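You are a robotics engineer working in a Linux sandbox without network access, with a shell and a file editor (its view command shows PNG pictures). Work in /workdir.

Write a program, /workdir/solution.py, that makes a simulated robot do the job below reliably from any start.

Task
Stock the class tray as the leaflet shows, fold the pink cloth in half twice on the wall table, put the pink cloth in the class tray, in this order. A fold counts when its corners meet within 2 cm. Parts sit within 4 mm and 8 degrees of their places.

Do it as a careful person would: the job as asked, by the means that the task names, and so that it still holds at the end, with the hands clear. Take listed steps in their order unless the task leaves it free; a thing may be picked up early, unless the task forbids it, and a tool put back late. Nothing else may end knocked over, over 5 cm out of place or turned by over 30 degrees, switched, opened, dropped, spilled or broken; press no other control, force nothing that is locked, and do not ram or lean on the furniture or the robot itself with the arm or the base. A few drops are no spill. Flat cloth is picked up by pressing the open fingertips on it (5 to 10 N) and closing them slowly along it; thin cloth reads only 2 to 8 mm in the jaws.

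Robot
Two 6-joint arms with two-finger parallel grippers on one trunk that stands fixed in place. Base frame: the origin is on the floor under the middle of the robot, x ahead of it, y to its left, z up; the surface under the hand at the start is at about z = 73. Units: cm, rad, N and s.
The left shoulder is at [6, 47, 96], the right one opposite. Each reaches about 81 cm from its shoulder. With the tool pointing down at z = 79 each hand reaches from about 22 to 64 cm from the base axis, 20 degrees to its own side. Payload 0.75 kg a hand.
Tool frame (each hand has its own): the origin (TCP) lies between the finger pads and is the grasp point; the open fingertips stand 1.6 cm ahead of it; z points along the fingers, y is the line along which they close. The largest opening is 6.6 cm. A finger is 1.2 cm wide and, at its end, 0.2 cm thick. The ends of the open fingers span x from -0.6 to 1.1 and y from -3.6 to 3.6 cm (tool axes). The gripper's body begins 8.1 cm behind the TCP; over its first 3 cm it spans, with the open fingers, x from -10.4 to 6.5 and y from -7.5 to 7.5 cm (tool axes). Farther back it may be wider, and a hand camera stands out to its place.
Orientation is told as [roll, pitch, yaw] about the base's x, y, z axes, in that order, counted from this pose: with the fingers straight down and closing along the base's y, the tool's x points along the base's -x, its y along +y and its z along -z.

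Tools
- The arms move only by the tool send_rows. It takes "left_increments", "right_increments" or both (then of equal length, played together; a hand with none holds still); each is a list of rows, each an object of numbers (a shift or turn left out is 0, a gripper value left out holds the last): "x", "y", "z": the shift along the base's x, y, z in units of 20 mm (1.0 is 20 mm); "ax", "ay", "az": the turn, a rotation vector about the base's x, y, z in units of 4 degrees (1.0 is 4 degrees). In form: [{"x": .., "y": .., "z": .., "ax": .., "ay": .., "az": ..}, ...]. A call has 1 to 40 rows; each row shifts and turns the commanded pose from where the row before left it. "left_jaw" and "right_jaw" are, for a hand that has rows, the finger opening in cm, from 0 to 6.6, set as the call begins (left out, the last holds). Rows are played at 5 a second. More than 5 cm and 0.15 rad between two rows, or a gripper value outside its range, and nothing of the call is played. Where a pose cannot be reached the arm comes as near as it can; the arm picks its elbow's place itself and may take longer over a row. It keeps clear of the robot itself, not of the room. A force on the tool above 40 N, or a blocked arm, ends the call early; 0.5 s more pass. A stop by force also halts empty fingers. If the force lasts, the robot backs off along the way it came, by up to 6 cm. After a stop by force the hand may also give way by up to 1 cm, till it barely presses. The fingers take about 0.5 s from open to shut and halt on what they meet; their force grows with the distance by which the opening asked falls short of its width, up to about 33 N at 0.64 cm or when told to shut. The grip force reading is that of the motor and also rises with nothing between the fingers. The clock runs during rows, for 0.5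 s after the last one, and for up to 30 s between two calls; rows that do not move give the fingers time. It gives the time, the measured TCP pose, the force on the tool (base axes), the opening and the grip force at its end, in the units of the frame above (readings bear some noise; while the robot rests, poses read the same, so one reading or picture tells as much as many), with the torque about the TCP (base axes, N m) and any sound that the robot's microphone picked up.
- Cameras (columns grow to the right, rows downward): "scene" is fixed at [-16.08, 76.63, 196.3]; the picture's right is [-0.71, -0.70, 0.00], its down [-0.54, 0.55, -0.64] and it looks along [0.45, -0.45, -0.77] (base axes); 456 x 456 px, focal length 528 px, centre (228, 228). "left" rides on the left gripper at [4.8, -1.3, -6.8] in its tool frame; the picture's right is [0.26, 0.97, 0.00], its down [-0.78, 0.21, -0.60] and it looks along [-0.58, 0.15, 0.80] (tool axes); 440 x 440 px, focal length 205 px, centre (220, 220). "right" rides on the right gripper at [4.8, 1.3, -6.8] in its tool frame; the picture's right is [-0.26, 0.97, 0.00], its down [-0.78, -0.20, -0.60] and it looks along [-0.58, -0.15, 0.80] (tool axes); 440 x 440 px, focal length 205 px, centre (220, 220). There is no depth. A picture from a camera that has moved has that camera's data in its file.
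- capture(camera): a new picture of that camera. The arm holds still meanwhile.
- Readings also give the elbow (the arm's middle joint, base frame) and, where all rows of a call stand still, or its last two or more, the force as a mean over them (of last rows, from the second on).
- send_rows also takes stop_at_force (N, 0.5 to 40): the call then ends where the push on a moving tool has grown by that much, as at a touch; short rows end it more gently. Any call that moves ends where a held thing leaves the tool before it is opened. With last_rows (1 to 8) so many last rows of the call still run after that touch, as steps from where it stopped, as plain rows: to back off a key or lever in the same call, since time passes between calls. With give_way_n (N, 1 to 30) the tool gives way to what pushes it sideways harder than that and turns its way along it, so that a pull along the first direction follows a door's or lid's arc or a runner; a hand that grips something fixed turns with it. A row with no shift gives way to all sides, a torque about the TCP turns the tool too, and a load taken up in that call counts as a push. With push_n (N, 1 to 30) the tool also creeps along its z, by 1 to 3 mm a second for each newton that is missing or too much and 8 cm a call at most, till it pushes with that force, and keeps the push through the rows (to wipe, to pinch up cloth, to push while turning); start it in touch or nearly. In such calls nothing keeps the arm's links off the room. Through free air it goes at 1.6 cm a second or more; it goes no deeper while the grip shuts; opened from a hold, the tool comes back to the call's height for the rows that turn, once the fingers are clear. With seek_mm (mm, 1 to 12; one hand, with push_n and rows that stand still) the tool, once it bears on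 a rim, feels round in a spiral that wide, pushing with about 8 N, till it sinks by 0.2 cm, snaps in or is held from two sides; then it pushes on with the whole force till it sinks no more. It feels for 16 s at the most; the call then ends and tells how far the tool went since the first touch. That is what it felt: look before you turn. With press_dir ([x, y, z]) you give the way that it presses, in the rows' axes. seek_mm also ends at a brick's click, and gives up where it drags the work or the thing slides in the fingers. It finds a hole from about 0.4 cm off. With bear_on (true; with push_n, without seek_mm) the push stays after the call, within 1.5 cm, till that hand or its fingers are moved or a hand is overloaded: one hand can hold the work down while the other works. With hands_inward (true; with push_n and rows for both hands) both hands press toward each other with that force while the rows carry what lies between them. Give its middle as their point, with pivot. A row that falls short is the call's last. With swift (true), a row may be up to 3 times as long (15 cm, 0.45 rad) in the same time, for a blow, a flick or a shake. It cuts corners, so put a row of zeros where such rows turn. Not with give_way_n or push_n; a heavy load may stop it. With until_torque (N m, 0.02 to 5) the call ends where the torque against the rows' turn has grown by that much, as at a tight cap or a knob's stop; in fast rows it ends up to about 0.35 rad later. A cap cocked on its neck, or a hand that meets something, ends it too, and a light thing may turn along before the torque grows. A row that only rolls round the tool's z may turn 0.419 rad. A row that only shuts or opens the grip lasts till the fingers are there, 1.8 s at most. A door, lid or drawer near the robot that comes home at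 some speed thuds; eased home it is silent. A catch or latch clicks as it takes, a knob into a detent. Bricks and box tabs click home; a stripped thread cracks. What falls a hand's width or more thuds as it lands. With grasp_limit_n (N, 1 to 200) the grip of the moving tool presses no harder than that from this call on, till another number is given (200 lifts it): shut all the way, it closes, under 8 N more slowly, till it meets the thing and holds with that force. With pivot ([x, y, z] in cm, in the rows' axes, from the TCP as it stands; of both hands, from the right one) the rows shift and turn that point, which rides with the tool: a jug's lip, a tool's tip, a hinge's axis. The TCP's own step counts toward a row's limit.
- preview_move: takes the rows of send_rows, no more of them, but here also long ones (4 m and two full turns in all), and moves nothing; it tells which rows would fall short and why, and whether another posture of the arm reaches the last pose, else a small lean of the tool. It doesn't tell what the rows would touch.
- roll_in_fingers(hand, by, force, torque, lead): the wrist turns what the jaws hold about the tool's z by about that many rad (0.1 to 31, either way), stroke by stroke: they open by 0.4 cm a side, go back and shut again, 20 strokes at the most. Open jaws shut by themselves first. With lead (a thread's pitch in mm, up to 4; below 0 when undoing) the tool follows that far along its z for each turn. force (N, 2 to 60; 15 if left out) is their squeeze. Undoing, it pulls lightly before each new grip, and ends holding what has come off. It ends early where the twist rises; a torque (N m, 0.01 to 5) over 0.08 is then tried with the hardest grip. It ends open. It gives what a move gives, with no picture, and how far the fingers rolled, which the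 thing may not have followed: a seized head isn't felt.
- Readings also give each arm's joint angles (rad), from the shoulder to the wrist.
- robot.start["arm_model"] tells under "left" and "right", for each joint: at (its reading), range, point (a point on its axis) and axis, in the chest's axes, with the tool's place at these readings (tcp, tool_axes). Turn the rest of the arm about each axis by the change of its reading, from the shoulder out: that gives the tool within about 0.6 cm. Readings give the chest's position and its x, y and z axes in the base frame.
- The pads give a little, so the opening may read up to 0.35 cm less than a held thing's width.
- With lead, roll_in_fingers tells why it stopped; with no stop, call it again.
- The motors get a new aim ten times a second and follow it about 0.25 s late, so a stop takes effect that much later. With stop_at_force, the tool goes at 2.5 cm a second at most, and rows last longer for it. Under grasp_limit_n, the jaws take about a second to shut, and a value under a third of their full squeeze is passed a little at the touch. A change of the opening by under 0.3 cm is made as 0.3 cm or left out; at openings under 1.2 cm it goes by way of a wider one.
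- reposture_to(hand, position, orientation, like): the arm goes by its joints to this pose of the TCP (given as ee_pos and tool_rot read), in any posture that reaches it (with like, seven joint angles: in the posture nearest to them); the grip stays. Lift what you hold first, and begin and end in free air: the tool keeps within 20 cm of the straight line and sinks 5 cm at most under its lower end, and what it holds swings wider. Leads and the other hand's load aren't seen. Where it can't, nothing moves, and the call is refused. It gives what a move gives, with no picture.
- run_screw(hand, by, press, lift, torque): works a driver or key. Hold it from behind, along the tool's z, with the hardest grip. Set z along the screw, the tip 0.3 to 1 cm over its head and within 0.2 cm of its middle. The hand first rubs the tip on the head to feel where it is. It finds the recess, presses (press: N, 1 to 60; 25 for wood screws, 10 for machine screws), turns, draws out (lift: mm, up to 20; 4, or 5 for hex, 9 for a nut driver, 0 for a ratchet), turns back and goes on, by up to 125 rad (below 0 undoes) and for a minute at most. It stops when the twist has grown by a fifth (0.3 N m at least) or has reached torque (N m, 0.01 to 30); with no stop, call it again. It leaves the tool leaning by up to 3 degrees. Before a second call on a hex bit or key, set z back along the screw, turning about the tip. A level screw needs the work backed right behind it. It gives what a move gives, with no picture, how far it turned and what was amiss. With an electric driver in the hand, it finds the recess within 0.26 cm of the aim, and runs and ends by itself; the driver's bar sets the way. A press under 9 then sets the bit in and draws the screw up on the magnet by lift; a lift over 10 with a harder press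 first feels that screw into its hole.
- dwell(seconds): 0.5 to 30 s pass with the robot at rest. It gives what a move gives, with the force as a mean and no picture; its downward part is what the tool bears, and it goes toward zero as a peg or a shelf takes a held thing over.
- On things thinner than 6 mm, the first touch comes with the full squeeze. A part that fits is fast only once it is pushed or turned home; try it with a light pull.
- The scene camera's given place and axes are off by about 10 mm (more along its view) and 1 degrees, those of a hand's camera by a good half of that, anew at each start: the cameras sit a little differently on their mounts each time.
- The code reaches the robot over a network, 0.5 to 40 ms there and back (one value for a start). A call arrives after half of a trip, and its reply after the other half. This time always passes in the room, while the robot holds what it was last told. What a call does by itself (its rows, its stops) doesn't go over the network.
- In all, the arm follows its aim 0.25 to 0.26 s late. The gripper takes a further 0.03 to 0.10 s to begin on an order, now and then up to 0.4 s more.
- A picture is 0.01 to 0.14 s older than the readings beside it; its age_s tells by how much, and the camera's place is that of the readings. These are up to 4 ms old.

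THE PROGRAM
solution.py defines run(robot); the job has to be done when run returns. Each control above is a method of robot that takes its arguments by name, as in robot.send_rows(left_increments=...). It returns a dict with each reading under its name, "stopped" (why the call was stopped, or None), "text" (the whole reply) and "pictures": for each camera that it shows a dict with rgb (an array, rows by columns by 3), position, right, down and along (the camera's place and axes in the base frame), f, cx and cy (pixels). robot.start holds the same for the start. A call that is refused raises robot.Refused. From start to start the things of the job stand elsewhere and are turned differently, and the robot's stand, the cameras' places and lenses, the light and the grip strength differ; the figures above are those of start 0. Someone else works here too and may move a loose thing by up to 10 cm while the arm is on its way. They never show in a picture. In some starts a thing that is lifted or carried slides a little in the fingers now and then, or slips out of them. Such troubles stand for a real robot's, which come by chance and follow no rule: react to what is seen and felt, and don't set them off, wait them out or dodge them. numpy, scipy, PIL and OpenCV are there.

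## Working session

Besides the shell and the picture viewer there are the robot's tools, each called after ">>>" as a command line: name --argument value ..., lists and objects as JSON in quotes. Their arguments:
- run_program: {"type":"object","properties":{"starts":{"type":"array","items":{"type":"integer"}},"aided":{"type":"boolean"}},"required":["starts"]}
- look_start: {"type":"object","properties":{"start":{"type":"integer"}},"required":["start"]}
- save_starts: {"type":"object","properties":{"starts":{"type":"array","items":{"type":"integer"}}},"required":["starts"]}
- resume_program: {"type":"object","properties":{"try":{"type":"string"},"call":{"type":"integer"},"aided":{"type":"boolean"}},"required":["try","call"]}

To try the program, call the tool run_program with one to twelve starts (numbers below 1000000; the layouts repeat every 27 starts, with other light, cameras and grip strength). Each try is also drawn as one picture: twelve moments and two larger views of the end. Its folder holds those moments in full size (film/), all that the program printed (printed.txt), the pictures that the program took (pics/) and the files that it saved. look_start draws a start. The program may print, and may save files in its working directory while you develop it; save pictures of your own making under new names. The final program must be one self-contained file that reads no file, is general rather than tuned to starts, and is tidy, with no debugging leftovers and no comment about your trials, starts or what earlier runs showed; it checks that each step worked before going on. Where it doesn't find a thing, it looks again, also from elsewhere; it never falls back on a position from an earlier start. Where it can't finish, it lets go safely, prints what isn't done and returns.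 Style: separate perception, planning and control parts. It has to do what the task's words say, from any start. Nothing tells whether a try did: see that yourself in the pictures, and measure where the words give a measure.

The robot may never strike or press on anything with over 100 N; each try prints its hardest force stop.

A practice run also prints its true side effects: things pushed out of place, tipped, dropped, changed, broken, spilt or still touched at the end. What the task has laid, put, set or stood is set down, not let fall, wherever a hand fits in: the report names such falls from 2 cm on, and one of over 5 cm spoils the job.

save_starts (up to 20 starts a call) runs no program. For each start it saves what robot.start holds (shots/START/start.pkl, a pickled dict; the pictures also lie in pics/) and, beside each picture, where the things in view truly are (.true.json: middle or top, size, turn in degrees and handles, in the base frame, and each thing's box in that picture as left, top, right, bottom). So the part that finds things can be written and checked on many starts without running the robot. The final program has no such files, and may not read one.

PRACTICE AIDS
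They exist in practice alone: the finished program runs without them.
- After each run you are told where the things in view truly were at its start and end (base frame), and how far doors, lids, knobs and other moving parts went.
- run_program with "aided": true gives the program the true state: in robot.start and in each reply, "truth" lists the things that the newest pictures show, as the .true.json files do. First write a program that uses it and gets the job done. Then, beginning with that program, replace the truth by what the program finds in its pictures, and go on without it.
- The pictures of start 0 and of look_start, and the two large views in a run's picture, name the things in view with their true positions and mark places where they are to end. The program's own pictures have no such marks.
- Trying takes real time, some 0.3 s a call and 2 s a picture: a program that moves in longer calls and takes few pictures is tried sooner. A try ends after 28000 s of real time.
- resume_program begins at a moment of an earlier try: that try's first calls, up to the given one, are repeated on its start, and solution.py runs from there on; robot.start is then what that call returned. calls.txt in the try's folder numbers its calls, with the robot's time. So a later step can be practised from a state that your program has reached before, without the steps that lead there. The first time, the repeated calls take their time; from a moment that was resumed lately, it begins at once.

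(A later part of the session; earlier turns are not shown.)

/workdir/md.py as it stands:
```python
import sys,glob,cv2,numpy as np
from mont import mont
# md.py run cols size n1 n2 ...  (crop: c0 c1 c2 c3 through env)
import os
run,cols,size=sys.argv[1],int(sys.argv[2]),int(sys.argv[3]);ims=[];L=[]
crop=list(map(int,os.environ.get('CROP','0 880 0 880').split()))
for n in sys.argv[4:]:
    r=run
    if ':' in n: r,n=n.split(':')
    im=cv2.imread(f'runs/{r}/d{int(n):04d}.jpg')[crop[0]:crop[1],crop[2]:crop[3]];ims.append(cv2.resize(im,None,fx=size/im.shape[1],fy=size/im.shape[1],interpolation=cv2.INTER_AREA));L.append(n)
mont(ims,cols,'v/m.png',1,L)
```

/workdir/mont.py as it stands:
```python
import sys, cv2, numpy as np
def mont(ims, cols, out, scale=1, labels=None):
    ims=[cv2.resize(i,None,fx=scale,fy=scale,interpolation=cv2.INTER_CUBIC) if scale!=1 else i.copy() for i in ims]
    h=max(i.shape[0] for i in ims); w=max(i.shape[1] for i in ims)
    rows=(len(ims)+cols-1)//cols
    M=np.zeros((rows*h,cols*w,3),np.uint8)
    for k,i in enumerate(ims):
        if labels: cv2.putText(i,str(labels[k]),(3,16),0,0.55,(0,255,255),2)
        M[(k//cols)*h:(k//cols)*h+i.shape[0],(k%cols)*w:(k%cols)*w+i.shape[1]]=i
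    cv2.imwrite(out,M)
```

```bash
cd /workdir; cat src/m_arm.py src/r_fold.py
```

```text
# ======================================================================================
# Control
# ======================================================================================

TOOL_DOWN = np.diag([-1.0, 1.0, -1.0])
ROW_SHIFT, ROW_TURN = 2.0, radians(4.0)
WAIST, SHOULDER, ELBOW, WRIST = 0, 1, 2, 4


class Lag:
    """How far each soft joint trails its command, learnt while the arm works."""

    FRICTION = np.radians([0.15, 0.6, 0.3, 0.25, 0.3, 0.3])
    PER_TORQUE = np.radians([0.0, 0.06, 0.04, 0.0, 0.0, 0.0])
    SAG = np.radians([0.0, -0.13, -0.12, 0.0, 0.0, 0.0])

    def __init__(self, kinematics):
        self.kinematics = kinematics
        prior = np.stack([np.zeros(6), self.SAG, self.FRICTION, self.PER_TORQUE], 1)
        self.normal = np.tile(np.diag([0.1, 10.0, 0.5, 30.0]), (6, 1, 1))
        self.moment = np.einsum("jab,jb->ja", self.normal, prior)
        self.weights = prior
        self.recent = np.zeros((2, 6))

    def features(self, q, way):
        load = np.r_[0, self.kinematics.weight_torques(q), 0, 0, 0]
        return np.stack([np.ones(6), load, way, way * abs(load)], 1)

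    def expected(self, q, way):
        return (self.features(q, way) * self.weights).sum(1) + (self.recent * [1 - way, 1 + way]).sum(0) / 2

    def learn(self, q, way, lag, moved):
        x = self.features(q, way) * moved[:, None]
        self.normal += x[:, :, None] * x[:, None, :]
        self.moment += x * lag[:, None]
        self.weights = np.linalg.solve(self.normal, self.moment[..., None])[..., 0]
        self.recent *= ~moved
        self.correct(way * moved, lag - self.expected(q, way))

    def correct(self, way, miss):
        """Allow for what the joints have just fallen short by, until they next turn far."""
        self.recent += 0.55 * np.clip(miss, -0.01, 0.01) * [way < 0, way > 0]


class Arm:
    """Moves one hand to true poses, allowing for joint friction and joint offsets."""

    def __init__(self, robot, side):
        self.robot, self.side = robot, side
        self.kinematics = Kinematics(side)
        self.camera = HandCamera(self.kinematics)
        self.lag = Lag(self.kinematics)
        self.offsets = np.zeros(6)
        self.way, self.turned_at = np.zeros(6), np.zeros(6)
        self.take(robot.start)
        self.aim = self.q.copy()
        self.aim_known = False
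        self.load = self.other = None

    def take(self, reply):
        turn = Rotation.from_euler("xyz", reply[self.side + "_tool_rot"]).as_matrix()
        self.read = Pose(reply[self.side + "_ee_pos"], turn @ TOOL_DOWN)
        self.q = self.kinematics.inverse(self.read, np.delete(reply[self.side + "_joint angles"], 2))
        self.width = reply[self.side + "_width"]
        self.force = np.array(reply[self.side + "_contact_force"])
        self.reply = reply

    @property
    def pose(self):
        return self.kinematics.forward(self.q + self.offsets)

    def angles(self, pose, near=None):
        """The joint readings at which the tool truly has this pose."""
        return self.kinematics.inverse(pose, (self.q if near is None else near) + self.offsets) - self.offsets

    def jump(self, pose):
        """Go to a pose through free air by the joints; the command is exactly known afterwards."""
        q = self.kinematics.inverse(pose) - self.offsets
        self.way = np.sign(q - self.q)
        aim = q + self.lag.expected(q, self.way)
        goal = self.kinematics.forward(aim)
        orientation = Rotation.from_matrix(goal.R @ TOOL_DOWN).as_euler("xyz")
        self.take(self.robot.reposture_to(hand=self.side, position=goal.p.tolist(), orientation=orientation.tolist(),
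                                          like=np.insert(aim, 2, 0.0).tolist()))
        self.aim, self.aim_known = aim, True

    def renew_aim(self):
        """In free air, set a command that was only reckoned."""
        if not self.aim_known and self.q[WRIST] > 0.2:
            with suppress(self.robot.Refused):
                self.jump(self.pose)

    def trace(self, poses, step):
        """Joint angles along straight lines through the poses, easing out at the end."""
        here, q, angles = self.pose, self.q, []
        for pose in poses:
            shift, turn = here.gap(pose)
            count = max(1, ceil(shift / step), ceil(turn / (0.035 * step)))
            for share in np.arange(1, count + 1) / count:
                q = self.angles(here.toward(pose, share), q)
                angles.append(q)
            here = pose
        before = angles[-2] if len(angles) > 1 else self.q
        if abs(q - before).max() > 0.02:
            angles.insert(-1, 0.25 * before + 0.75 * q)
        return angles

    def aims(self, angles, least=radians(0.1)):
        """Commands that lead each joint by its friction in the way that it turns."""
        aims, last, self.turned_at = [], self.q, self.q
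        for q in angles:
            turning = abs(q - last) > least
            way = np.where(turning, np.sign(q - last), self.way)
            self.turned_at = np.where(way != self.way, last, self.turned_at)
            self.way, last = way, np.where(turning, q, last)
            aims.append(q + self.lag.expected(q, self.way))
        return aims

    def rows(self, aims):
        rows, here = [], self.kinematics.forward(self.aim)
        for aim in aims:
            pose = self.kinematics.forward(aim)
            shift, turn = here.gap(pose)
            count = max(1, ceil(shift / 4.8), ceil(turn / 0.145))
            values = np.r_[(pose.p - here.p) / ROW_SHIFT, rot_vector(pose.R @ here.R.T) / ROW_TURN] / count
            rows += [dict(zip(("x", "y", "z", "ax", "ay", "az"), values.tolist()))] * count
            here = pose
        self.aim = aims[-1]
        return rows

    def guess_aim(self, friction=1.0):
        """Reckon the command from the readings after a call has changed it by itself."""
        self.aim = self.q + friction * self.lag.expected(self.q, self.way)
        self.aim_known = False

    def review(self):
        """Learn from the joints that have just slid: their lag if the command is known, else the command."""
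        slid = (self.q - self.turned_at) * self.way
        if abs(self.aim - self.q - self.lag.expected(self.q, self.way)).max() > radians(3.0):
            say('  LOST AIM', self.side, np.degrees(self.aim - self.q), self.q)  #D
            self.guess_aim()
        elif self.aim_known:
            self.lag.learn(self.q, self.way, self.aim - self.q, slid > radians(1.0))
        else:
            self.aim = np.where(slid > radians(0.6), self.q + self.lag.expected(self.q, self.way), self.aim)

    def move(self, *poses, step=3.0, **options):
        return follow({self: self.trace(poses, step)}, **options)

    def turns_to(self, point, target, joints):
        return self.kinematics.nudge(self.q + self.offsets, point, target, joints)

    def turn(self, *turns, free=True):
        """Turn some joints a little from where they are; the others rest in the middle of their friction."""
        angles, self.way = [self.q + turn for turn in turns], np.zeros(6)
        if play({self: self.rows(self.aims(angles, radians(0.025)))}) and free:
            self.lag.correct(self.way, angles[-1] - self.q)

    def nudge(self, point, target):
        """Correct the place of a point of the tool without the shoulder, which sticks the most."""
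        self.turn(self.turns_to(point, target, [WAIST, ELBOW, WRIST]))

    def jaws(self, width, rows=2, **options):
        """Work the fingers while no joint leans on its friction, so that the hand keeps still."""
        self.way = np.zeros(6)
        play({self: self.rows([self.q + self.lag.expected(self.q, self.way)] * rows)}, width, **options)

    def picture(self):
        return self.robot.capture(camera=self.side)["pictures"][self.side]

    def look(self):
        return self.camera.view(self.picture(), self.q, self.offsets, self.width)


def play(rows, jaw=None, **options):
    """Send each arm its rows; false if the robot stopped, which sets both arms' commands to where they are."""
    first_arm, count = next(iter(rows)), max(map(len, rows.values()))
    for first in range(0, count, 40):
        call = {arm.side + "_increments": (own + [{}] * (count - len(own)))[first:first + 40] for arm, own in rows.items()}
        call.update({arm.side + "_jaw": float(jaw) for arm in rows if jaw is not None})
        reply = first_arm.robot.send_rows(**call, **options)
        for arm in (first_arm, first_arm.other):
            arm.take(reply)
            if reply["stopped"]:
                arm.guess_aim(0.0)
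        if reply["stopped"]:
            return False
    return True


def follow(angles, **options):
    """Lead each arm through its list of joint angles."""
    done = play({arm: arm.rows(arm.aims(own)) for arm, own in angles.items()}, **options)
    for arm in angles if done else ():
        arm.review()
    return done


def move_together(arms, paths, **options):
    """Move both hands along paths with equally many close poses."""
    angles = {arm: [arm.q] for arm in arms}
    for arm, path in zip(arms, paths):
        for pose in path:
            angles[arm].append(arm.angles(pose, angles[arm][-1]))
    return follow({arm: own[1:] for arm, own in angles.items()}, **options)


def glide(arms, goals, step=1.5, **options):
    """Move both hands straight to their goals."""
    gaps = np.array([arm.pose.gap(goal) for arm, goal in zip(arms, goals)])
    count = max(2, ceil((gaps / (step, 0.08)).max()))
    shares = np.arange(1, count + 1) / count
    return move_together(arms, [[arm.pose.toward(goal, share) for share in shares] for arm, goal in zip(arms, goals)], **options)


def press(rows, force, **options):
    """Play rows while the fingertips press down on the table."""
    play(rows, push_n=force, press_dir=[0, 0, -1], **options)
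    for arm in rows:
        arm.guess_aim(0.0)


def levelling_rows(arm):
    """Rows that bring two open fingertips to the same height."""
    closing = arm.pose.R[:, 1]
    turn = unit(np.cross(UP, closing)) * np.clip(2 * closing[2] + 0.007 * np.sign(closing[0]), -0.03, 0.03) / ROW_TURN
    return [{"ax": turn[0], "ay": turn[1]}, {}, {}]


# ======================================================================================
# The job: the cloth
# ======================================================================================

class Folder:
    """Shifts the cloth, folds it twice and lays it in the tray."""

    def __init__(self, station):
        self.station, self.room = station, station.room
        self.left, self.right = self.arms = station.arms
        self.kinematics = [arm.kinematics for arm in self.arms]
        self.size = cloth_size(self.room.cloth)
        self.hang = self.size[0] / 2 - PINCH_TUCK

    def touch_down(self, poses, opening, force):
        """Bring both hands down on the cloth until they press on it."""
        for arm, pose in zip(self.arms, poses):
            self.station.travel(arm, pose.shifted(-7 * arm.kinematics.sign * LEFT), jaw=opening)
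        glide(self.arms, [pose.shifted(3 * UP) for pose in poses], 2.5)
        glide(self.arms, [pose.shifted(0.4 * UP) for pose in poses], 1.0)
        press({arm: [{}] * 4 for arm in self.arms}, force)

    def lift_off(self, height):
        glide(self.arms, [arm.pose.shifted(height * UP) for arm in self.arms], 1.0)

    def clear_front_strip(self):
        """Slide the open cloth back until a spool has room in front of it."""
        for _ in range(3):
            say('strip', *bare_spot(self.room), tcloth())  #D
            if bare_spot(self.room)[1] > 5.8:
                return
            poses, shifts = zip(*plan_slide(self.kinematics, self.room))
            self.touch_down(poses, 0.0, 4)
            say('  pressed', [(a.pose.p - p.p, a.force[2].item()) for a, p in zip(self.arms, poses)], shifts)  #D
            press({arm: [dict(zip("xyz", (shift / ROW_SHIFT / 8).tolist()))] * 8 + [{}] for arm, shift in zip(self.arms, shifts)}, 4)
            say('  slid', [(a.pose.p - p.p, a.force[2].item()) for a, p in zip(self.arms, poses)])  #D
            self.lift_off(4)
            self.station.look_for_cloth()

    @staticmethod
    def holds_cloth(arm):
        return 0.05 < arm.width < 0.5

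    def pinch(self):
        """Pinch up both ends of the line that halves the cloth; gives the hands' poses there."""
        for _ in range(4):
            self.station.look_for_cloth()
            poses = plan_pinches(self.kinematics, self.room.cloth)
            self.touch_down(poses, 6.6, 10)
            for _ in range(2):
                press({arm: levelling_rows(arm) for arm in self.arms}, 10)
            press({arm: [{}] * 12 for arm in self.arms}, 10, jaw=0.0, grasp_limit_n=7.5)
            play({arm: [{}] * 3 for arm in self.arms}, 0.0, grasp_limit_n=200)
            say('  grab', [(a.pose.p - p.p, a.width, round(degrees(acos(-p.R[2, 2])))) for a, p in zip(self.arms, poses)])  #D
            self.lift_off(3)
            glide(self.arms, [pose.shifted(5 * UP) for pose in poses], 1.0)
            say('  lifted', [a.width for a in self.arms])  #D
            if all(map(self.holds_cloth, self.arms)):
                return poses
            say('TROUBLE pinch')  #D
            glide(self.arms, [pose.shifted(1.0 * UP) for pose in poses], 1.0)
            play({arm: [{}] * 4 for arm in self.arms}, 6.6)
            self.lift_off(6)
        raise Trouble("the cloth could not be pinched up")

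    def lead(self, paths):
        done = move_together(self.arms, paths)
        say('  led', [(a.pose.p - p[-1].p, a.width) for a, p in zip(self.arms, paths)])  #D
        if not done or not all(map(self.holds_cloth, self.arms)):
            raise Trouble("the cloth slipped out of the fingers")

    @staticmethod
    def withdraw(arm, opening, shift):
        """Open the fingers and draw them out of the cloth."""
        arm.jaws(opening, 3)
        arm.move(arm.pose.shifted(shift), step=1.0)
        arm.move(arm.pose.shifted(8 * UP), step=2.0)

    def first_fold(self):
        """Halve the cloth from front to back; the right hand keeps its hold. Gives the far left corner."""
        pinches = self.pinch()
        end, rise = fold_line(self.room)
        for paths in plan_first_fold(self.kinematics, pinches, self.hang, end, rise):
            self.lead(paths)
        self.withdraw(self.left, 2.5, [-3.5, 0, 0.3])
        views, left_end = [], end + [4, self.size[1] / 2, 0]
        for aside in ((-6, 3, 20), (2, 1, 21), (-10, 6, 17)):
            point = left_end + aside
            self.station.go(self.left, tip_pose(self.left.kinematics, point, tool_axes(bearing(point - self.left.kinematics.shoulder))), jaw=6.6)
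            views.append(self.left.look())
            far, near = find_cloth(views)[2:]
            dbgcloth('strip', np.array([far, near]))  #D
            if len(views) > 1 and abs(norm(far - near) - self.size[0] / 2) < 1.5:
                return far
        raise Trouble("the first fold did not come out even")

    def take_open_corners(self, plan):
        """Grip the hanging corners with the left hand; gives the place of that grip."""
        view, expected = self.left.look(), plan.open_corner(self.right.pose)
        lying, hanging = find_cloth([view], plan.origin, 7.0)[2], find_hanging_corner(view, expected)
        dbgside(plan, lying, hanging, expected, self.right)  #D
        if norm(lying - plan.origin) < 4:
            plan.origin[:2] = lying[:2]
        start, grip = plan.trace(self.right.pose)
        self.left.move(plan.left(start + [-2, 12, 3.5], 50, 0), plan.left(start + [0, 6, 3.2], 62, 0), jaw=6.6)
        self.left.look(); dbghang('hang', plan, self.right, self.left)  #D
        self.left.move(plan.left(start, 62, 0), step=1.0)
        self.left.look(); dbghang('top', plan, self.right, self.left)  #D
        self.left.jaws(1.2, 4)
        self.left.look(); dbghang('narrow', plan, self.right, self.left)  #D
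        self.left.move(plan.left(grip, 62, 0), step=0.6)
        self.left.look(); dbghang('traced', plan, self.right, self.left)  #D
        self.left.jaws(0.0, 6)
        self.left.look(); dbghang('grip', plan, self.right, self.left)  #D
        if self.holds_cloth(self.left):
            return grip
        raise Trouble("the left hand could not take the cloth's corners")

    def second_fold(self, corner):
        plan = SecondFold(self.kinematics, corner, self.hang)
        self.station.go(self.left, plan.watching())
        if not self.right.move(*plan.swing(self.right.pose)) or not self.holds_cloth(self.right):
            raise Trouble("the cloth slipped out of the fingers")
        self.right.jaws(0.0, 4)
        grip = self.take_open_corners(plan)
        for paths in plan.spread_and_lay(grip, self.right.pose):
            self.lead(paths)
            self.left.look(); dbghang('led', plan, self.right, self.left)  #D
        self.withdraw(self.right, 2.5, [-3.5, 0, 1.0])
        self.station.go(self.right, self.right.pose.shifted(-12 * LEFT))
        self.left.look(); dbghang('right off', plan, self.right, self.left)  #D
        self.withdraw(self.left, 1.5, [0, 3.5, 0.8])
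        self.left.look(); dbghang('done', plan, self.right, self.left)  #D
        return corner - np.r_[self.size / 4, 0]

    def find_packet(self, near):
        """The corners of the twice folded cloth, which should lie near this point."""
        views = []
        for pose in looks_round(self.right.kinematics, self.room, near):
            self.station.travel(self.right, pose, jaw=6.6)
            views.append(self.right.look())
            corners = find_cloth(views)
            dbgcloth('packet', corners)  #D
            if len(views) > 1 and not np.isnan(corners).any():
                return corners
        raise Trouble("the folded cloth is nowhere to be seen")

    def fold(self):
        """Gives the corners of the packet."""
        corners = self.find_packet(self.second_fold(self.first_fold()))
        say('packet size', cloth_size(corners) - self.size / 2)  #D
        if abs(cloth_size(corners) - self.size / 2).max() > 2.5:
            raise Trouble("the second fold did not come out even")
        return corners

    def close_on_spine(self, point, yaw, tilt, openings):
        """Work the upper finger while the lower one stays where it is."""
        for opening in openings:
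            self.right.move(scooping_pose(self.right.kinematics, point, yaw, tilt, opening), step=1.0, jaw=opening)

    def scoop(self, corners):
        """Slip a finger under the packet's spine and grip it; gives the place of the grip."""
        arm, yaw = self.right, bearing(corners[1] - corners[0])
        spine, inward = (corners[0] + corners[1]) / 2, heading(yaw + pi / 2)
        before, under = (scooping_pose(arm.kinematics, spine + v * inward, yaw, SCOOP_TILT, 6.6) for v in (-1.5, 2.2))
        self.station.travel(arm, before, jaw=6.6)
        arm.move(before.shifted(2.5 * UP), step=2.0)
        arm.move(before, step=1.0)
        say('  low', arm.pose.p - before.p, arm.force)  #D
        arm.move(under, step=0.6)
        say('  under', arm.pose.p - under.p, arm.force); arm.look(); dbgcloth('under', corners)  #D
        grip = spine + 2.2 * inward + 0.5 * UP
        for opening, rise in ((4.5, 0.35), (2.5, 0.85), (1.2, 1.2), (0.0, 1.2)):
            self.close_on_spine(grip + rise * UP, yaw, SCOOP_TILT, [opening])
        arm.jaws(0.0, 3)
        say('  spine', arm.width); arm.look(); dbgcloth('shut', corners)  #D
        return grip

    def stow(self, corners):
        arm, tray = self.right, self.room.tray
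        for _ in range(3):
            grip = self.scoop(corners)
            if arm.width > 0.05:
                break
            self.withdraw(arm, 3.0, [0, -3.5, 0.5])
            corners = self.find_packet(grip + 6 * LEFT)
        path = plan_stowing(arm.kinematics, self.room, grip)
        if not arm.move(*path, step=1.2) or arm.width < 0.05:
            raise Trouble("the cloth slipped out of the fingers")
        arm.look(); dbgcloth('in tray', corners)  #D
        yaw = wrap(2 * bearing(tray.pose.R[:, 0])) / 2
        self.close_on_spine(path[-1](TIP), yaw, 45, (1.5, 3.0))
        arm.move(arm.pose.shifted(2.5 * UP - 3.5 * heading(yaw + pi / 2)), step=1.0)
        corners = self.find_packet(tray.pose([tray.COMPARTMENT, 0, 0]))
        say('stowed', tray.pose.local(corners)[:, :2].ravel())  #D
```

```bash
cd /workdir; cat src/c_cloth.py src/p_job.py exp/dbg.py
```

```text
# ======================================================================================
# Perception: the cloth, and the arms' joint offsets from its edges
# ======================================================================================

CLOTH_Z = TABLE_Z + 0.12


def cloth_mask(view, least=1500):
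    red, blue = chroma(view.rgb)
    pink = (red > 0.28) & (red < 1.15) & (blue > 0.02) & (blue < red * 0.85) & (view.rgb[..., 0] > 55)
    mask = cv2.morphologyEx(pink.astype(np.uint8), cv2.MORPH_OPEN, np.ones((3, 3)))
    _, labels, stats, _ = cv2.connectedComponentsWithStats(mask)
    return (mask & (stats[:, cv2.CC_STAT_AREA] >= least)[labels]).astype(np.uint8)


def cloth_outline(view):
    """Pixels on the cloth's outline, with the outward normals."""
    pixels, normals = [np.zeros((0, 2))], [np.zeros((0, 2))]
    for contour in cv2.findContours(cloth_mask(view), cv2.RETR_EXTERNAL, cv2.CHAIN_APPROX_NONE)[0]:
        line = contour[:, 0].astype(float)
        along = unit(np.roll(line, -5, 0) - np.roll(line, 5, 0))
        pixels.append(line[::4])
        normals.append((along[:, ::-1] * [-1, 1])[::4])
    pixels, normals = np.vstack(pixels), np.vstack(normals)
    seen = view.sees(pixels) & view.sees(pixels + 4 * normals)
    pixels, normals = pixels[seen], normals[seen]
    if not len(pixels):
        return pixels, normals
    profiles = view.profiles(pixels, normals, 3)
    offsets, strength = peaks(rises(profiles[..., 1] - profiles[..., 0]))
    clean = (strength > 5) & (profiles[:, -1].mean(1) > 0.4 * profiles[:, 0].mean(1))
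    return (pixels + normals * offsets[:, None])[clean], normals[clean]


def table_gains(views):
    """Colour gains that make the table top round the cloth neutral."""
    colours = []
    for view in views:
        pixels, normals = cloth_outline(view)
        colours.append(view.sample(pixels + 5 * normals))
    colours = np.vstack(colours)
    return 1 / np.median(colours / colours.mean(1, keepdims=True), 0)


def find_offsets(camera, views):
    """The joint offsets that make the open cloth's four edges agree in all views, and its corners."""
    outlines = [cloth_outline(view) for view in views]
    points = [view.on_level(pixels, CLOTH_Z) for view, (pixels, _) in zip(views, outlines)]
    tangents = [unit(view.on_level(pixels + normals[:, ::-1] * [-1, 1], CLOTH_Z) - p)
                for view, (pixels, normals), p in zip(views, outlines, points)]
    facing = np.concatenate([np.arctan2(t[:, 0], -t[:, 1]) for t in tangents])
    if len(facing) < 200:
        raise Trouble("the cloth is not in sight")
    yaw = np.angle(np.exp(4j * facing).sum()) / 4
    sides = np.round((facing - yaw) / (pi / 2)).astype(int) % 4
    usable = np.cos(4 * (facing - yaw)) > 0.3
    if min(np.bincount(sides[usable], minlength=4)) < 10:
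        raise Trouble("an edge of the cloth is not in sight")
    points = np.vstack(points)
    middle = np.median(points, 0)
    ranges = np.concatenate([norm(v.on_level(o[0], CLOTH_Z) - v.camera.p, axis=1) for v, o in zip(views, outlines)])
    angles = yaw + np.arange(4) * pi / 2
    spans = [np.median((points[usable & (sides == k)] - middle) @ heading(angles[k])) for k in range(4)]

    def misses(x):
        for view in views:
            camera.place(view, x[:6])
        flat = np.vstack([view.on_level(pixels, CLOTH_Z) for view, (pixels, _) in zip(views, outlines)]) - middle
        across = flat[:, 0] * np.cos(x[6:10])[sides] + flat[:, 1] * np.sin(x[6:10])[sides] - x[10:][sides]
        return (across * views[0].f / ranges)[usable]

    x = np.r_[np.zeros(6), angles, spans]
    stiffness = np.r_[200, 60, 60, 60, 60, 20, np.full(4, 1.0), np.full(4, 0.01)]
    start = x.copy()
    for scale in (12, 6, 3, 1.5, 0.8, 0.8):
        now = misses(x)
        slopes = np.stack([(misses(x + 1e-4 * e) - now) / 1e-4 for e in np.eye(14)], 1)
        x += robust_step(slopes, -now, np.ones(len(now)), scale, stiffness, start - x)
    spread = np.median(abs(misses(x)))
    lines = np.c_[np.cos(x[6:10]), np.sin(x[6:10])]
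    corners = [np.r_[np.linalg.solve(lines[[k - 1, k]], x[10:][[k - 1, k]]), 0] + middle for k in range(4)]
    return x[:6], np.array(corners), spread


def waist_offsets(shoulders, corners):
    """The turn of each arm about its waist that makes both see the cloth in the same place."""
    swing = [np.cross(UP, c - shoulder)[:, :2].ravel() for shoulder, c in zip(shoulders, corners)]
    apart = (corners[1] - corners[0])[:, :2].ravel()
    return np.linalg.lstsq(np.c_[swing[0], -swing[1]], apart, rcond=None)[0]


def edge_points(views):
    """Points on the cloth's outline on the table, with their outward directions."""
    points, facing = [], []
    for view in views:
        pixels, normals = cloth_outline(view)
        flat = view.on_level(pixels, CLOTH_Z)
        along = unit(view.on_level(pixels + normals[:, ::-1] * [-1, 1], CLOTH_Z) - flat)
        points.append(flat)
        facing.append(np.cross(UP, along))
    return np.vstack(points), np.vstack(facing)


def find_cloth(views, middle=UP, radius=np.inf, yaw=0.0):
    """The corners of a cloth turned by about yaw, anticlockwise from the near right one; not a number where an edge is not seen."""
    points, facing = edge_points(views)
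    within = norm(points - middle, axis=1) < radius
    points, facing = points[within], facing[within]
    lines = np.full((4, 3), np.nan)
    yaw += np.angle(np.exp(4j * (np.arctan2(facing[:, 1], facing[:, 0]) - yaw)).sum()) / 4
    for k in range(4):
        normal = heading(yaw + pi + k * pi / 2)
        along, side = np.cross(UP, normal), points[facing @ normal > 0.87]
        if len(side) >= 6:
            middle = np.median(side, 0)
            shift, slope = robust_step(np.c_[np.ones(len(side)), (side - middle) @ along], (side - middle) @ normal,
                                       np.ones(len(side)), 0.15, [0.01, 3.0], np.zeros(2))
            normal = normal - slope * along
            lines[k] = normal[0], normal[1], -normal @ middle - shift
    meetings = np.cross(lines, np.roll(lines, -1, 0))
    return np.c_[meetings[:, :2] / meetings[:, 2:], np.full(4, CLOTH_Z)]


def find_hanging_corner(view, near):
    """The leftmost point of cloth that hangs round a point, seen from the robot's side; None if there is none."""
    rays = view.rays(np.argwhere(cloth_mask(view) & view.free)[:, ::-1])
    points = view.camera.p + rays * (near[0] - view.camera.p[0]) / np.maximum(rays[:, :1], 0.02)
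    points = points[(abs(points - near) < (1, 7, 7.5)).all(1) & (points[:, 2] > near[2] - 2.5)]
    return points[np.argsort(points[:, 1])[-4:]].mean(0) if len(points) > 100 else None


def cloth_size(corners):
    """Its depth and its width."""
    sides = norm(np.roll(corners, -1, 0) - corners, axis=1)
    return (sides[:2] + sides[2:]) / 2


# ======================================================================================
# The job: getting to know the room
# ======================================================================================

# Looks for the left hand: x, y, z, then turn from the radial direction, lean and roll in degrees.
CLOTH_LOOKS = [(32, 14, 100, 0, 0, 20), (36, 4, 102, 0, 10, 55), (42, -2, 100, 0, 25, 20), (45, 0, 96, 35, 25, -35),
               (40, 8, 90, -30, 10, 70), (38, 12, 90, 0, -10, -20), (28, 20, 88, 0, 25, 0)]
PART_LOOKS = [(35, 30, 95, 15, -15, 0), (35, 48, 95, -17, -15, 0), (44, 54, 94, -25, -20, 0), (44, 39, 94, -3, -20, 0),
              (44, 24, 94, 16, -20, 0), (54, 24, 94, 10, -5, 0), (54, 39, 94, -5, -5, 0), (54, 54, 94, -23, -5, 0),
              (60, 50, 92, -18, 10, 0), (60, 34, 92, -2, 10, 0)]
TRAY_LOOKS = [(36, 32, 100, 0, 0, 15), (48, 32, 98, 0, -10, 25)]
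PARKING = (36, 42, 98, 0, 0, 0)


def look_pose(arm, x, y, z, turn, lean, roll):
    """A pose given for the left hand; the right one takes its mirror image."""
    side = -arm.kinematics.sign
    place = np.array([x, side * y, z])
    azimuth = bearing(place - arm.kinematics.shoulder) + side * radians(turn)
    return Pose(place, tool_axes(azimuth, radians(lean), side * radians(roll)))


class Station:
    """The two arms and what they know of the room."""

    def __init__(self, robot):
        self.robot = robot
        self.left, self.right = self.arms = Arm(robot, "left"), Arm(robot, "right")
        self.left.other, self.right.other = self.right, self.left
        self.room = None

    def travel(self, arm, goal, load=None, jaw=None):
        """Go through free air to above the goal, once the other hand is out of the way."""
        other = arm.other
        if norm(other.pose.p - goal.p) < 33 and other.pose.p[1] * other.kinematics.sign > -25:
            self.park(other)
        self.go(arm, goal, load, jaw)

    def go(self, arm, goal, load=None, jaw=None):
        if jaw is not None and raised(arm.pose).p[2] > arm.pose.p[2] + 0.5:
            arm.move(raised(arm.pose))
        if arm.q[WRIST] < 0.08:
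            self.unfold_wrist(arm)
        route = plan_route(arm.kinematics, self.room, arm.pose, goal, load) if self.room else [goal]
        if not arm.move(*route, step=3.5 if load else 4.5, jaw=jaw):
            raise Trouble(f"the {arm.side} hand was stopped on its way")
        if norm(arm.pose.p - route[-1].p) > 2.0:
            say('  SHORT', arm.side, arm.pose.p - route[-1].p, arm.q)  #D
            arm.move(route[-1])
        arm.renew_aim()

    @staticmethod
    def unfold_wrist(arm):
        """Bend the wrist back to its usual side, high above the table."""
        q = arm.kinematics.inverse(arm.pose.shifted(8 * UP))
        arm.move(arm.pose.shifted(8 * UP))
        say('  UNFOLD', arm.side, arm.q)  #D
        arm.jump(arm.kinematics.forward(np.r_[q[:3], 0.0, 0.6, 0.0]))

    def park(self, arm):
        self.travel(arm, look_pose(arm, *PARKING))

    def release(self, arm, opening):
        arm.jaws(opening, 3)
        arm.load = None
        arm.move(raised(arm.pose), step=2.0)

    def let_go(self):
        """Empty both hands and lift them clear; a part that is still held is first lowered onto what is below it."""
        for arm in self.arms:
            if arm.load and arm.width > 1.0:
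                drop = distances(self.room.floors(), arm.load.moved(arm.pose).hull()).min()
                arm.move(arm.pose.shifted(-max(drop - 0.3, 0) * UP), step=1.0, stop_at_force=20)
            if arm.width < 6.0 or raised(arm.pose).p[2] > arm.pose.p[2] + 0.5:
                self.release(arm, min(arm.width + 2.0, 6.6))

    def looks(self, arm, places, load=None):
        views = []
        for place in places:
            self.travel(arm, look_pose(arm, *place), load, None if load else 6.6)
            view = arm.look()
            views.append(view.without([load.moved(view.tool)]) if load else view)
        return views

    def calibrate(self, arm):
        """Find the hand camera's mount and the arm's joint offsets; gives the views and the cloth's corners."""
        shots = []
        for place in CLOTH_LOOKS:
            self.travel(arm, look_pose(arm, *place), jaw=6.6)
            shots.append((arm.picture(), arm.read, arm.q))
        self.park(arm)
        camera = arm.camera
        camera.find_mount([shot[0] for shot in shots], [shot[1] for shot in shots], arm.width)
        camera.gains = table_gains([camera.view(picture, q, arm.offsets, arm.width) for picture, _, q in shots])
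        views = [camera.view(picture, q, arm.offsets, arm.width) for picture, _, q in shots]
        arm.offsets, corners, _ = find_offsets(camera, views)
        return views, corners

    def get_to_know_room(self):
        for arm in self.arms:
            arm.jump(look_pose(arm, *PARKING))
        views, corners = map(list, zip(*[self.calibrate(arm) for arm in self.arms]))
        corners[1] = min((np.roll(corners[1], k, 0) for k in range(4)), key=lambda c: norm(c - corners[0]))
        turns = waist_offsets([arm.kinematics.shoulder for arm in self.arms], corners)
        for arm, turn, own in zip(self.arms, turns, views):
            arm.offsets[0] = turn * arm.kinematics.sign
            for view in own:
                arm.camera.place(view, arm.offsets)
        cloth_views = views[0] + views[1]
        part_views = self.looks(self.left, PART_LOOKS) + views[0]
        low, high = find_table(part_views)
        self.room = room = Room(low, high, find_board(part_views, low, high), find_leaflet(cloth_views + part_views[:7], low, high))
        self.look_for_tray()
        self.note_cloth(cloth_views)
        self.search(leaflet_parts(), part_views, low + [0, 55, 0], high)

    def note_cloth(self, views):
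        """Note where the open cloth lies; false if its four edges are not seen."""
        corners = find_cloth(views)
        say('  cloth', corners[:, :2].ravel(), tcloth())  #D
        if np.isnan(corners).any():
            return False
        self.room.cloth, self.room.spots = corners, flat_spots(views, corners)
        return True

    def look_for_cloth(self):
        views = []
        for places in (CLOTH_LOOKS[:2], CLOTH_LOOKS[2:5]):
            for arm in self.arms[::-1]:
                views += self.looks(arm, places)
            if self.note_cloth(views):
                return
        raise Trouble("the cloth is not lying open on the table")

    def search(self, parts, views, low, high):
        low, high = np.maximum(low, self.room.low) - 1, np.minimum(high, self.room.high) + 1
        floors = (TABLE_Z, TABLE_Z + BOARD_TOP)
        maps = {kind: likely_places(views, kind, low, high, floors) for kind in {part.kind for part in parts}}
        for part in parts:
            found = find_part(part, maps[part.kind], views)
            if found:
                self.room.parts[part.colour] = found

    def look_for(self, part, near):
        """Search round the place where a part was last, then all over the table."""
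        room = self.room
        points = [room.low + [x, y, 0] for y in (85, 60, 40, 15) for x in (12, 34)]
        if near is not None:
            points = [near] + sorted(points, key=lambda point: norm(point - near))
        for point in points:
            arm, views = min(self.arms, key=lambda arm: norm(arm.kinematics.shoulder - point)), []
            for pose in looks_round(arm.kinematics, room, point):
                self.travel(arm, pose, jaw=6.6)
                views.append(arm.look())
                dbg(arm, 'search', None)  #D
            if views:
                self.search([part], views, point - 17, point + 17)
            say('  searched', part, point, room.parts.get(part.colour) and room.parts[part.colour].centre)  #D
            if part.colour in room.parts:
                return
        raise Trouble(f"the {part} is nowhere to be seen")

    def look_for_tray(self, load=None):
        views = self.looks(self.right, TRAY_LOOKS, load)
        tray = find_tray(views, self.room.stocked, self.room.low, self.room.high)
        if tray is None:
            raise Trouble("the tray is nowhere to be seen")
        self.room.tray = tray
import pickle,os,time
np.set_printoptions(precision=2,suppress=True,linewidth=170)
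OUT=open('out.txt','w');G={}
def say(*a): print(*[f'{x:.2f}' if isinstance(x,float) else x for x in a],file=OUT,flush=True)
class Rec:
    def __init__(s,robot): s.r=robot; s.start=robot.start; s.Refused=robot.Refused; s.truth=robot.start.get('truth'); s.n=0; G['r']=s; s.t=0
    def __getattr__(s,name):
        def call(**k):
            if s.n>G.get('limit',900): raise RuntimeError('call limit')
            r=getattr(s.r,name)(**k); s.n+=1
            if name=='capture': s.truth=r.get('truth')
            else:
                s.t=r.get('t',s.t)
                if r.get('stopped'): say('STOP',s.n,r['stopped'][:200])
            return r
        return call
_look=Arm.look
def look(s):
    G['v']=v=_look(s);G['im']=None;return v
Arm.look=look
def canvas():
    if G.get('im') is None: G['im']=cv2.resize(np.clip(G['v'].rgb,0,255).astype(np.uint8)[...,::-1],None,fx=2,fy=2,interpolation=cv2.INTER_CUBIC)
    return G['im']
def dots(pts,col):
    v=G['v'];u=v.project(pts);im=canvas()
    for p in u[v.sees(u)]: cv2.circle(im,tuple(np.round((p*2+.5)*4).astype(int).tolist()),5,col,-1,cv2.LINE_AA,2)
    cv2.imwrite(f"d{G['r'].n:04d}.jpg",im[::-1,::-1],[cv2.IMWRITE_JPEG_QUALITY,92])
def truth(name): return [t for t in G['r'].truth or [] if name in t['name']]
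def dbg(arm,tag,part,*more):
    v=G['v'];G['part']=part
    pickle.dump(dict(rgb=v.rgb.astype(np.float16),cam=(v.camera.p,v.camera.R),tool=(v.tool.p,v.tool.R),free=v.free,f=v.f,part=part and (part.colour,part.centre,part.axis),tag=tag,truth=G['r'].truth),open(f"v{G['r'].n:04d}.pkl",'wb'))
    if part is None: return dots(np.array([[0,0,300.]]),(0,0,0))
    dots(part_outline(part,v.camera.p)[0],(0,255,0))
    t=G['t']=min(truth(part.kind.name),key=lambda t:norm(t['centre']-part.centre),default=None)
    say(' ',G['r'].n,tag,part.centre,f'fit {part.fit:.2f}',*more,*(('t-e',t['centre']-part.centre,t['tilt']) if t else ()))
def dbgtray(arm,tray):
    dots(tray.pose(tray.edges(tray.pose.local(G['v'].camera.p),G['room'].stocked)[0]),(0,0,255))
    T=[t for t in truth('class tray') if 'centre' in t]
    if T and G.get('t'):
        P=Pose([*T[0]['centre'][:2],73],rot_z(radians(T[0]['yaw']+90)))
        say('    REL',G['part'].kind.name,P.local(G['t']['centre'])-tray.pose.local(G['part'].centre),T[0]['centre'][:2],T[0]['yaw'],f'{tray.fit:.2f}')
def desc(m):
    if m.pose is None: return 'NONE'
    z=m.pose.R[:,2];return f"cost {m.cost:.1f} lean {degrees(acos(-z[2])):.0f} az {degrees(bearing(z)):.0f} open {m.opening:.1f}"
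def run(robot):
    robot=Rec(robot);t0=time.time()
    try: go(robot)
    except Exception:
        import traceback;say(traceback.format_exc()[-700:])
    say('end',robot.n,robot.t,time.time()-t0,time.process_time())
def own():
    t=truth('cloth');return np.array(t[0]['own_corners']) if t else None
def fm(c): return ' | '.join(' '.join(f'{v:.1f}' for v in p) for p in c)+f" spread {norm(c[:,None]-c,axis=2).max():.1f}"
def tcloth(): return None if own() is None else fm(own())
def dbgcloth(tag,c):
    ok=~np.isnan(c).any(1);dots(np.vstack([edge_points([G['v']])[0],[[0,0,300.]]]),(255,0,0))
    if ok.sum()>1: dots(np.vstack([np.linspace(a,b,30) for a,b in zip(c[ok],np.roll(c[ok],1,0))]),(0,255,0))
    say(' ',G['r'].n,tag,c[:,:2].ravel(),'T',tcloth())
def dbghang(tag,plan,R,L):
    dots(np.array([plan.open_corner(R.pose)]),(0,255,0));c=own()
    say(' ',G['r'].n,tag,'' if c is None else fm(c-plan.origin),'L',L.pose(TIP)-plan.origin,L.width,'R',R.pose(TIP)-plan.origin)
def dbgside(plan,lying,hanging,expected,R):
    dbg(None,'side',None);dots(np.array([expected]),(0,255,0));dots(np.nan_to_num([lying]),(255,0,0));c=own()
    if hanging is not None: dots(np.array([hanging]),(0,255,255))
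    say(' ',G['r'].n,'side','' if c is None else fm(c-plan.origin),'lying',lying-plan.origin,'hanging',hanging is not None and hanging-plan.origin,'pred',expected-plan.origin)
```

```bash
cd /workdir; sed -n 1,135p src/h_plan.py; cat t22.py | head -40
```

```text
# ======================================================================================
# Planning: grasps, places and routes
# ======================================================================================

TRAVEL_Z = TABLE_Z + 8.7
GRIP_HEIGHT = {SPOOL: -0.1, TUBE: 2.2, POT: 0.8}
MOUTHS = {SPOOL: Tray.PEG_TOP, TUBE: 2.76, POT: 1.83}
BEST_PITCH = {SPOOL: radians(20), TUBE: radians(35), POT: radians(30)}


def grid(xs, ys, zs):
    return np.stack(np.meshgrid(xs, ys, zs), -1).reshape(-1, 3)


@lru_cache
def hand_points(opening):
    """Points on the gripper, in its frame."""
    fingers = [grid(np.linspace(-0.5 - 0.3 * back, 1.05 + 0.17 * back, 4),
                    np.outer([-1, 1], opening / 2 + np.array([0, 0.3 + 0.41 * back])).ravel(), [1.6 - back])
               for back in (0, 0.5, 1, 1.5, 2, 2.6, 3.3, 4, 5, 6, 7, 8.3)]
    return np.vstack([*fingers,
                      grid([-2.6, 0, 2.6], np.linspace(-7.5, 7.5, 11), [-8.1, -11.1]),
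                      grid([-10.4, -8, -5.5], [-2.5, 0, 2.5], [-8.1, -10.5, -13]),
                      grid([3.5, 5, 6.5], [-3, -1, 1, 3], [-6.5, -8.1, -10.5]),
                      grid([-4, 4], [-4, 0, 4], [-14, -17, -20, -23])])


class Room:
    """All that is known of the table and of what stands on it."""

    def __init__(self, low, high, board, leaflet):
        self.low, self.high, self.board, self.leaflet = low, high, board, leaflet
        self.tray = self.cloth = self.spots = None
        self.parts, self.stocked = {}, []

    def seated(self, part):
        return replace(part, centre=self.tray.pose(part.place + part.kind.half * UP), axis=self.tray.pose.R[:, 2])

    def is_seated(self, part):
        miss = self.tray.pose.local(part.foot) - part.place
        return norm(miss[:2]) < 0.45 and abs(miss[2]) < 0.55 and part.axis[2] > 0.985

    def things(self, skip=None):
        loose = [part for part in self.parts.values() if skip is None or part.colour != skip.colour]
        return loose + [self.seated(part) for part in self.stocked]

    def floors(self):
        table = Box(Pose([0, 0, 0]), self.low - 5 * UP, self.high)
        return [table] + [thing.solids()[0] for thing in (self.board, self.tray) if thing]

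    def fixtures(self):
        """The wall, the robot's own deck and the leaflet."""
        origin = Pose([0, 0, 0])
        solids = [Box(origin, (self.high[0] - 0.3, -99, 0), (120, 99, 200)), Box(origin, (-30, -40, 0), (17, 40, 83))]
        return solids + ([self.leaflet] if self.leaflet else [])

    def obstacles(self, skip=None):
        solids = self.fixtures() + [solid for thing in (self.board, self.tray) if thing for solid in thing.solids()[1:]]
        return solids + [solid for part in self.things(skip) for solid in part.solids()]


def distances(solids, points):
    low, high = points.min(0), points.max(0)
    near = [s for s in solids if norm(s.centre - np.clip(s.centre, low, high)) < s.size + 3]
    return np.min([s.distance(points) for s in near] + [np.full(len(points), 9.0)], 0)


def clearance(pose, opening, obstacles, floors=()):
    """The room round the hand, less an allowance that grows with the distance from the fingertips."""
    local = hand_points(opening)
    points, allowance = pose(local), 0.06 * (1.6 - local[:, 2])
    room = (distances(obstacles, points) - allowance).min()
    return -1.0 if floors and (distances(floors, points) - allowance).min() < 0 else room


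def posture_cost(kinematics, pose):
    """How awkward a pose and the lift from it are for the arm; infinite if out of reach."""
    if pose.R[2, 2] > -0.55 or abs(pose.R[2, 1]) > 0.36:
        return np.inf
    lifted = pose.shifted(9 * UP)
    span = max(kinematics.wrist_range(pose), kinematics.wrist_range(lifted))
    if span > 59.7:
        return np.inf
    q = kinematics.inverse(pose)
    spare, bend = np.minimum(q - kinematics.LOW, kinematics.HIGH - q), min(q[4], kinematics.inverse(lifted)[4])
    if spare.min() < 0.04 or bend < 0.1:
        return np.inf
    return (0.1 * max(span - 54, 0) ** 2 + 8 * np.maximum(0.3 - spare, 0).max() + 6 * max(0.35 - bend, 0)
            + 0.5 * q[3] ** 2 + 0.1 * q[5] ** 2 + 8 * pose.R[2, 1] ** 2)


def crowding_cost(room):
    return np.inf if room < -0.15 else 6 * max(1.2 - room, 0) ** 3


def axis_frame(axis):
    first, second = across(axis)
    return np.c_[first, second, axis]


def spins(part):
    """Frames with z along the part's axis; for a lying part, only those whose x is about vertical."""
    if part.upright:
        return [axis_frame(part.axis) @ rot_z(a) for a in np.radians(np.arange(0, 360, 10))]
    side = unit(np.cross(UP, part.axis))
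    level = np.c_[np.cross(side, part.axis), side, part.axis]
    return [level @ rot_z(a) for a in np.radians([-20, -10, 0, 10, 20, 160, 170, 180, 190, 200])]


Move = namedtuple("Move", "cost pose opening", defaults=(np.inf, None, 0.0))


def best_move(moves):
    return min(moves, key=lambda move: move.cost, default=Move())


def plan_grasp(kinematics, room, part, pitch):
    """The best way to take a part with the fingers at this angle to its axis."""
    obstacles, floors, kind, moves = room.obstacles(part), room.floors(), part.kind, []
    height = GRIP_HEIGHT[kind] if abs(pitch) < 1.0 else 0.0
    for frame in spins(part):
        axes = frame @ tool_axes(0, pitch)
        pose = Pose(part.centre + height * part.axis - axes @ PAD, axes)
        cost = posture_cost(kinematics, pose)
        if cost == np.inf:
            continue
        for spare in (2.1, 1.2):
            opening = min(2 * kind.radius + spare, 6.6)
            tips = np.vstack([pose(hand_points(width)[:16]) for width in (opening, 2 * kind.radius)])
            rise = max((0.75 if part.upright else 0.2) - distances(floors, tips).min(), 0)
            lifted = pose.shifted(rise * unit(UP - axes[2, 1] * axes[:, 1]))
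            bite = (lifted(hand_points(0)[:16]) - part.centre)[:, 2].min() - (0.4 if part.upright else -0.2) * min(kind.half, 1)
            if bite < 0 or (part.upright and kind is not SPOOL):
                gap = clearance(lifted, opening, obstacles, floors)
                moves.append(Move(cost + crowding_cost(gap) + 0.8 * (2.1 - spare) + 0.5 * rise, lifted, opening))
from lib import *
import json,glob,pickle
np.set_printoptions(precision=1,suppress=True,linewidth=200)
def layout(k):
    T={}
    for f in glob.glob(f'shots/{k}/pics/*.true.json')+glob.glob(f'shots/{k}/*.true.json'):
        d=json.load(open(f))
        for t in (d if isinstance(d,list) else d.get('things',d)):
            T[(t['name'],str(t.get('centre',t.get('top'))))]=t
    return list(T.values())
if __name__=='__main__':
    for t in layout(0): print({k:v for k,v in t.items() if k!='box'})
```

```bash
cd /workdir; ls runs/063_start273 | grep -E "^d0" | tr '\n' ' '; python md.py 063_start273 3 440 108 110 112 114 116 121
```

```text
d0108.jpg d0110.jpg d0112.jpg d0114.jpg d0116.jpg d0121.jpg d0123.jpg 
```

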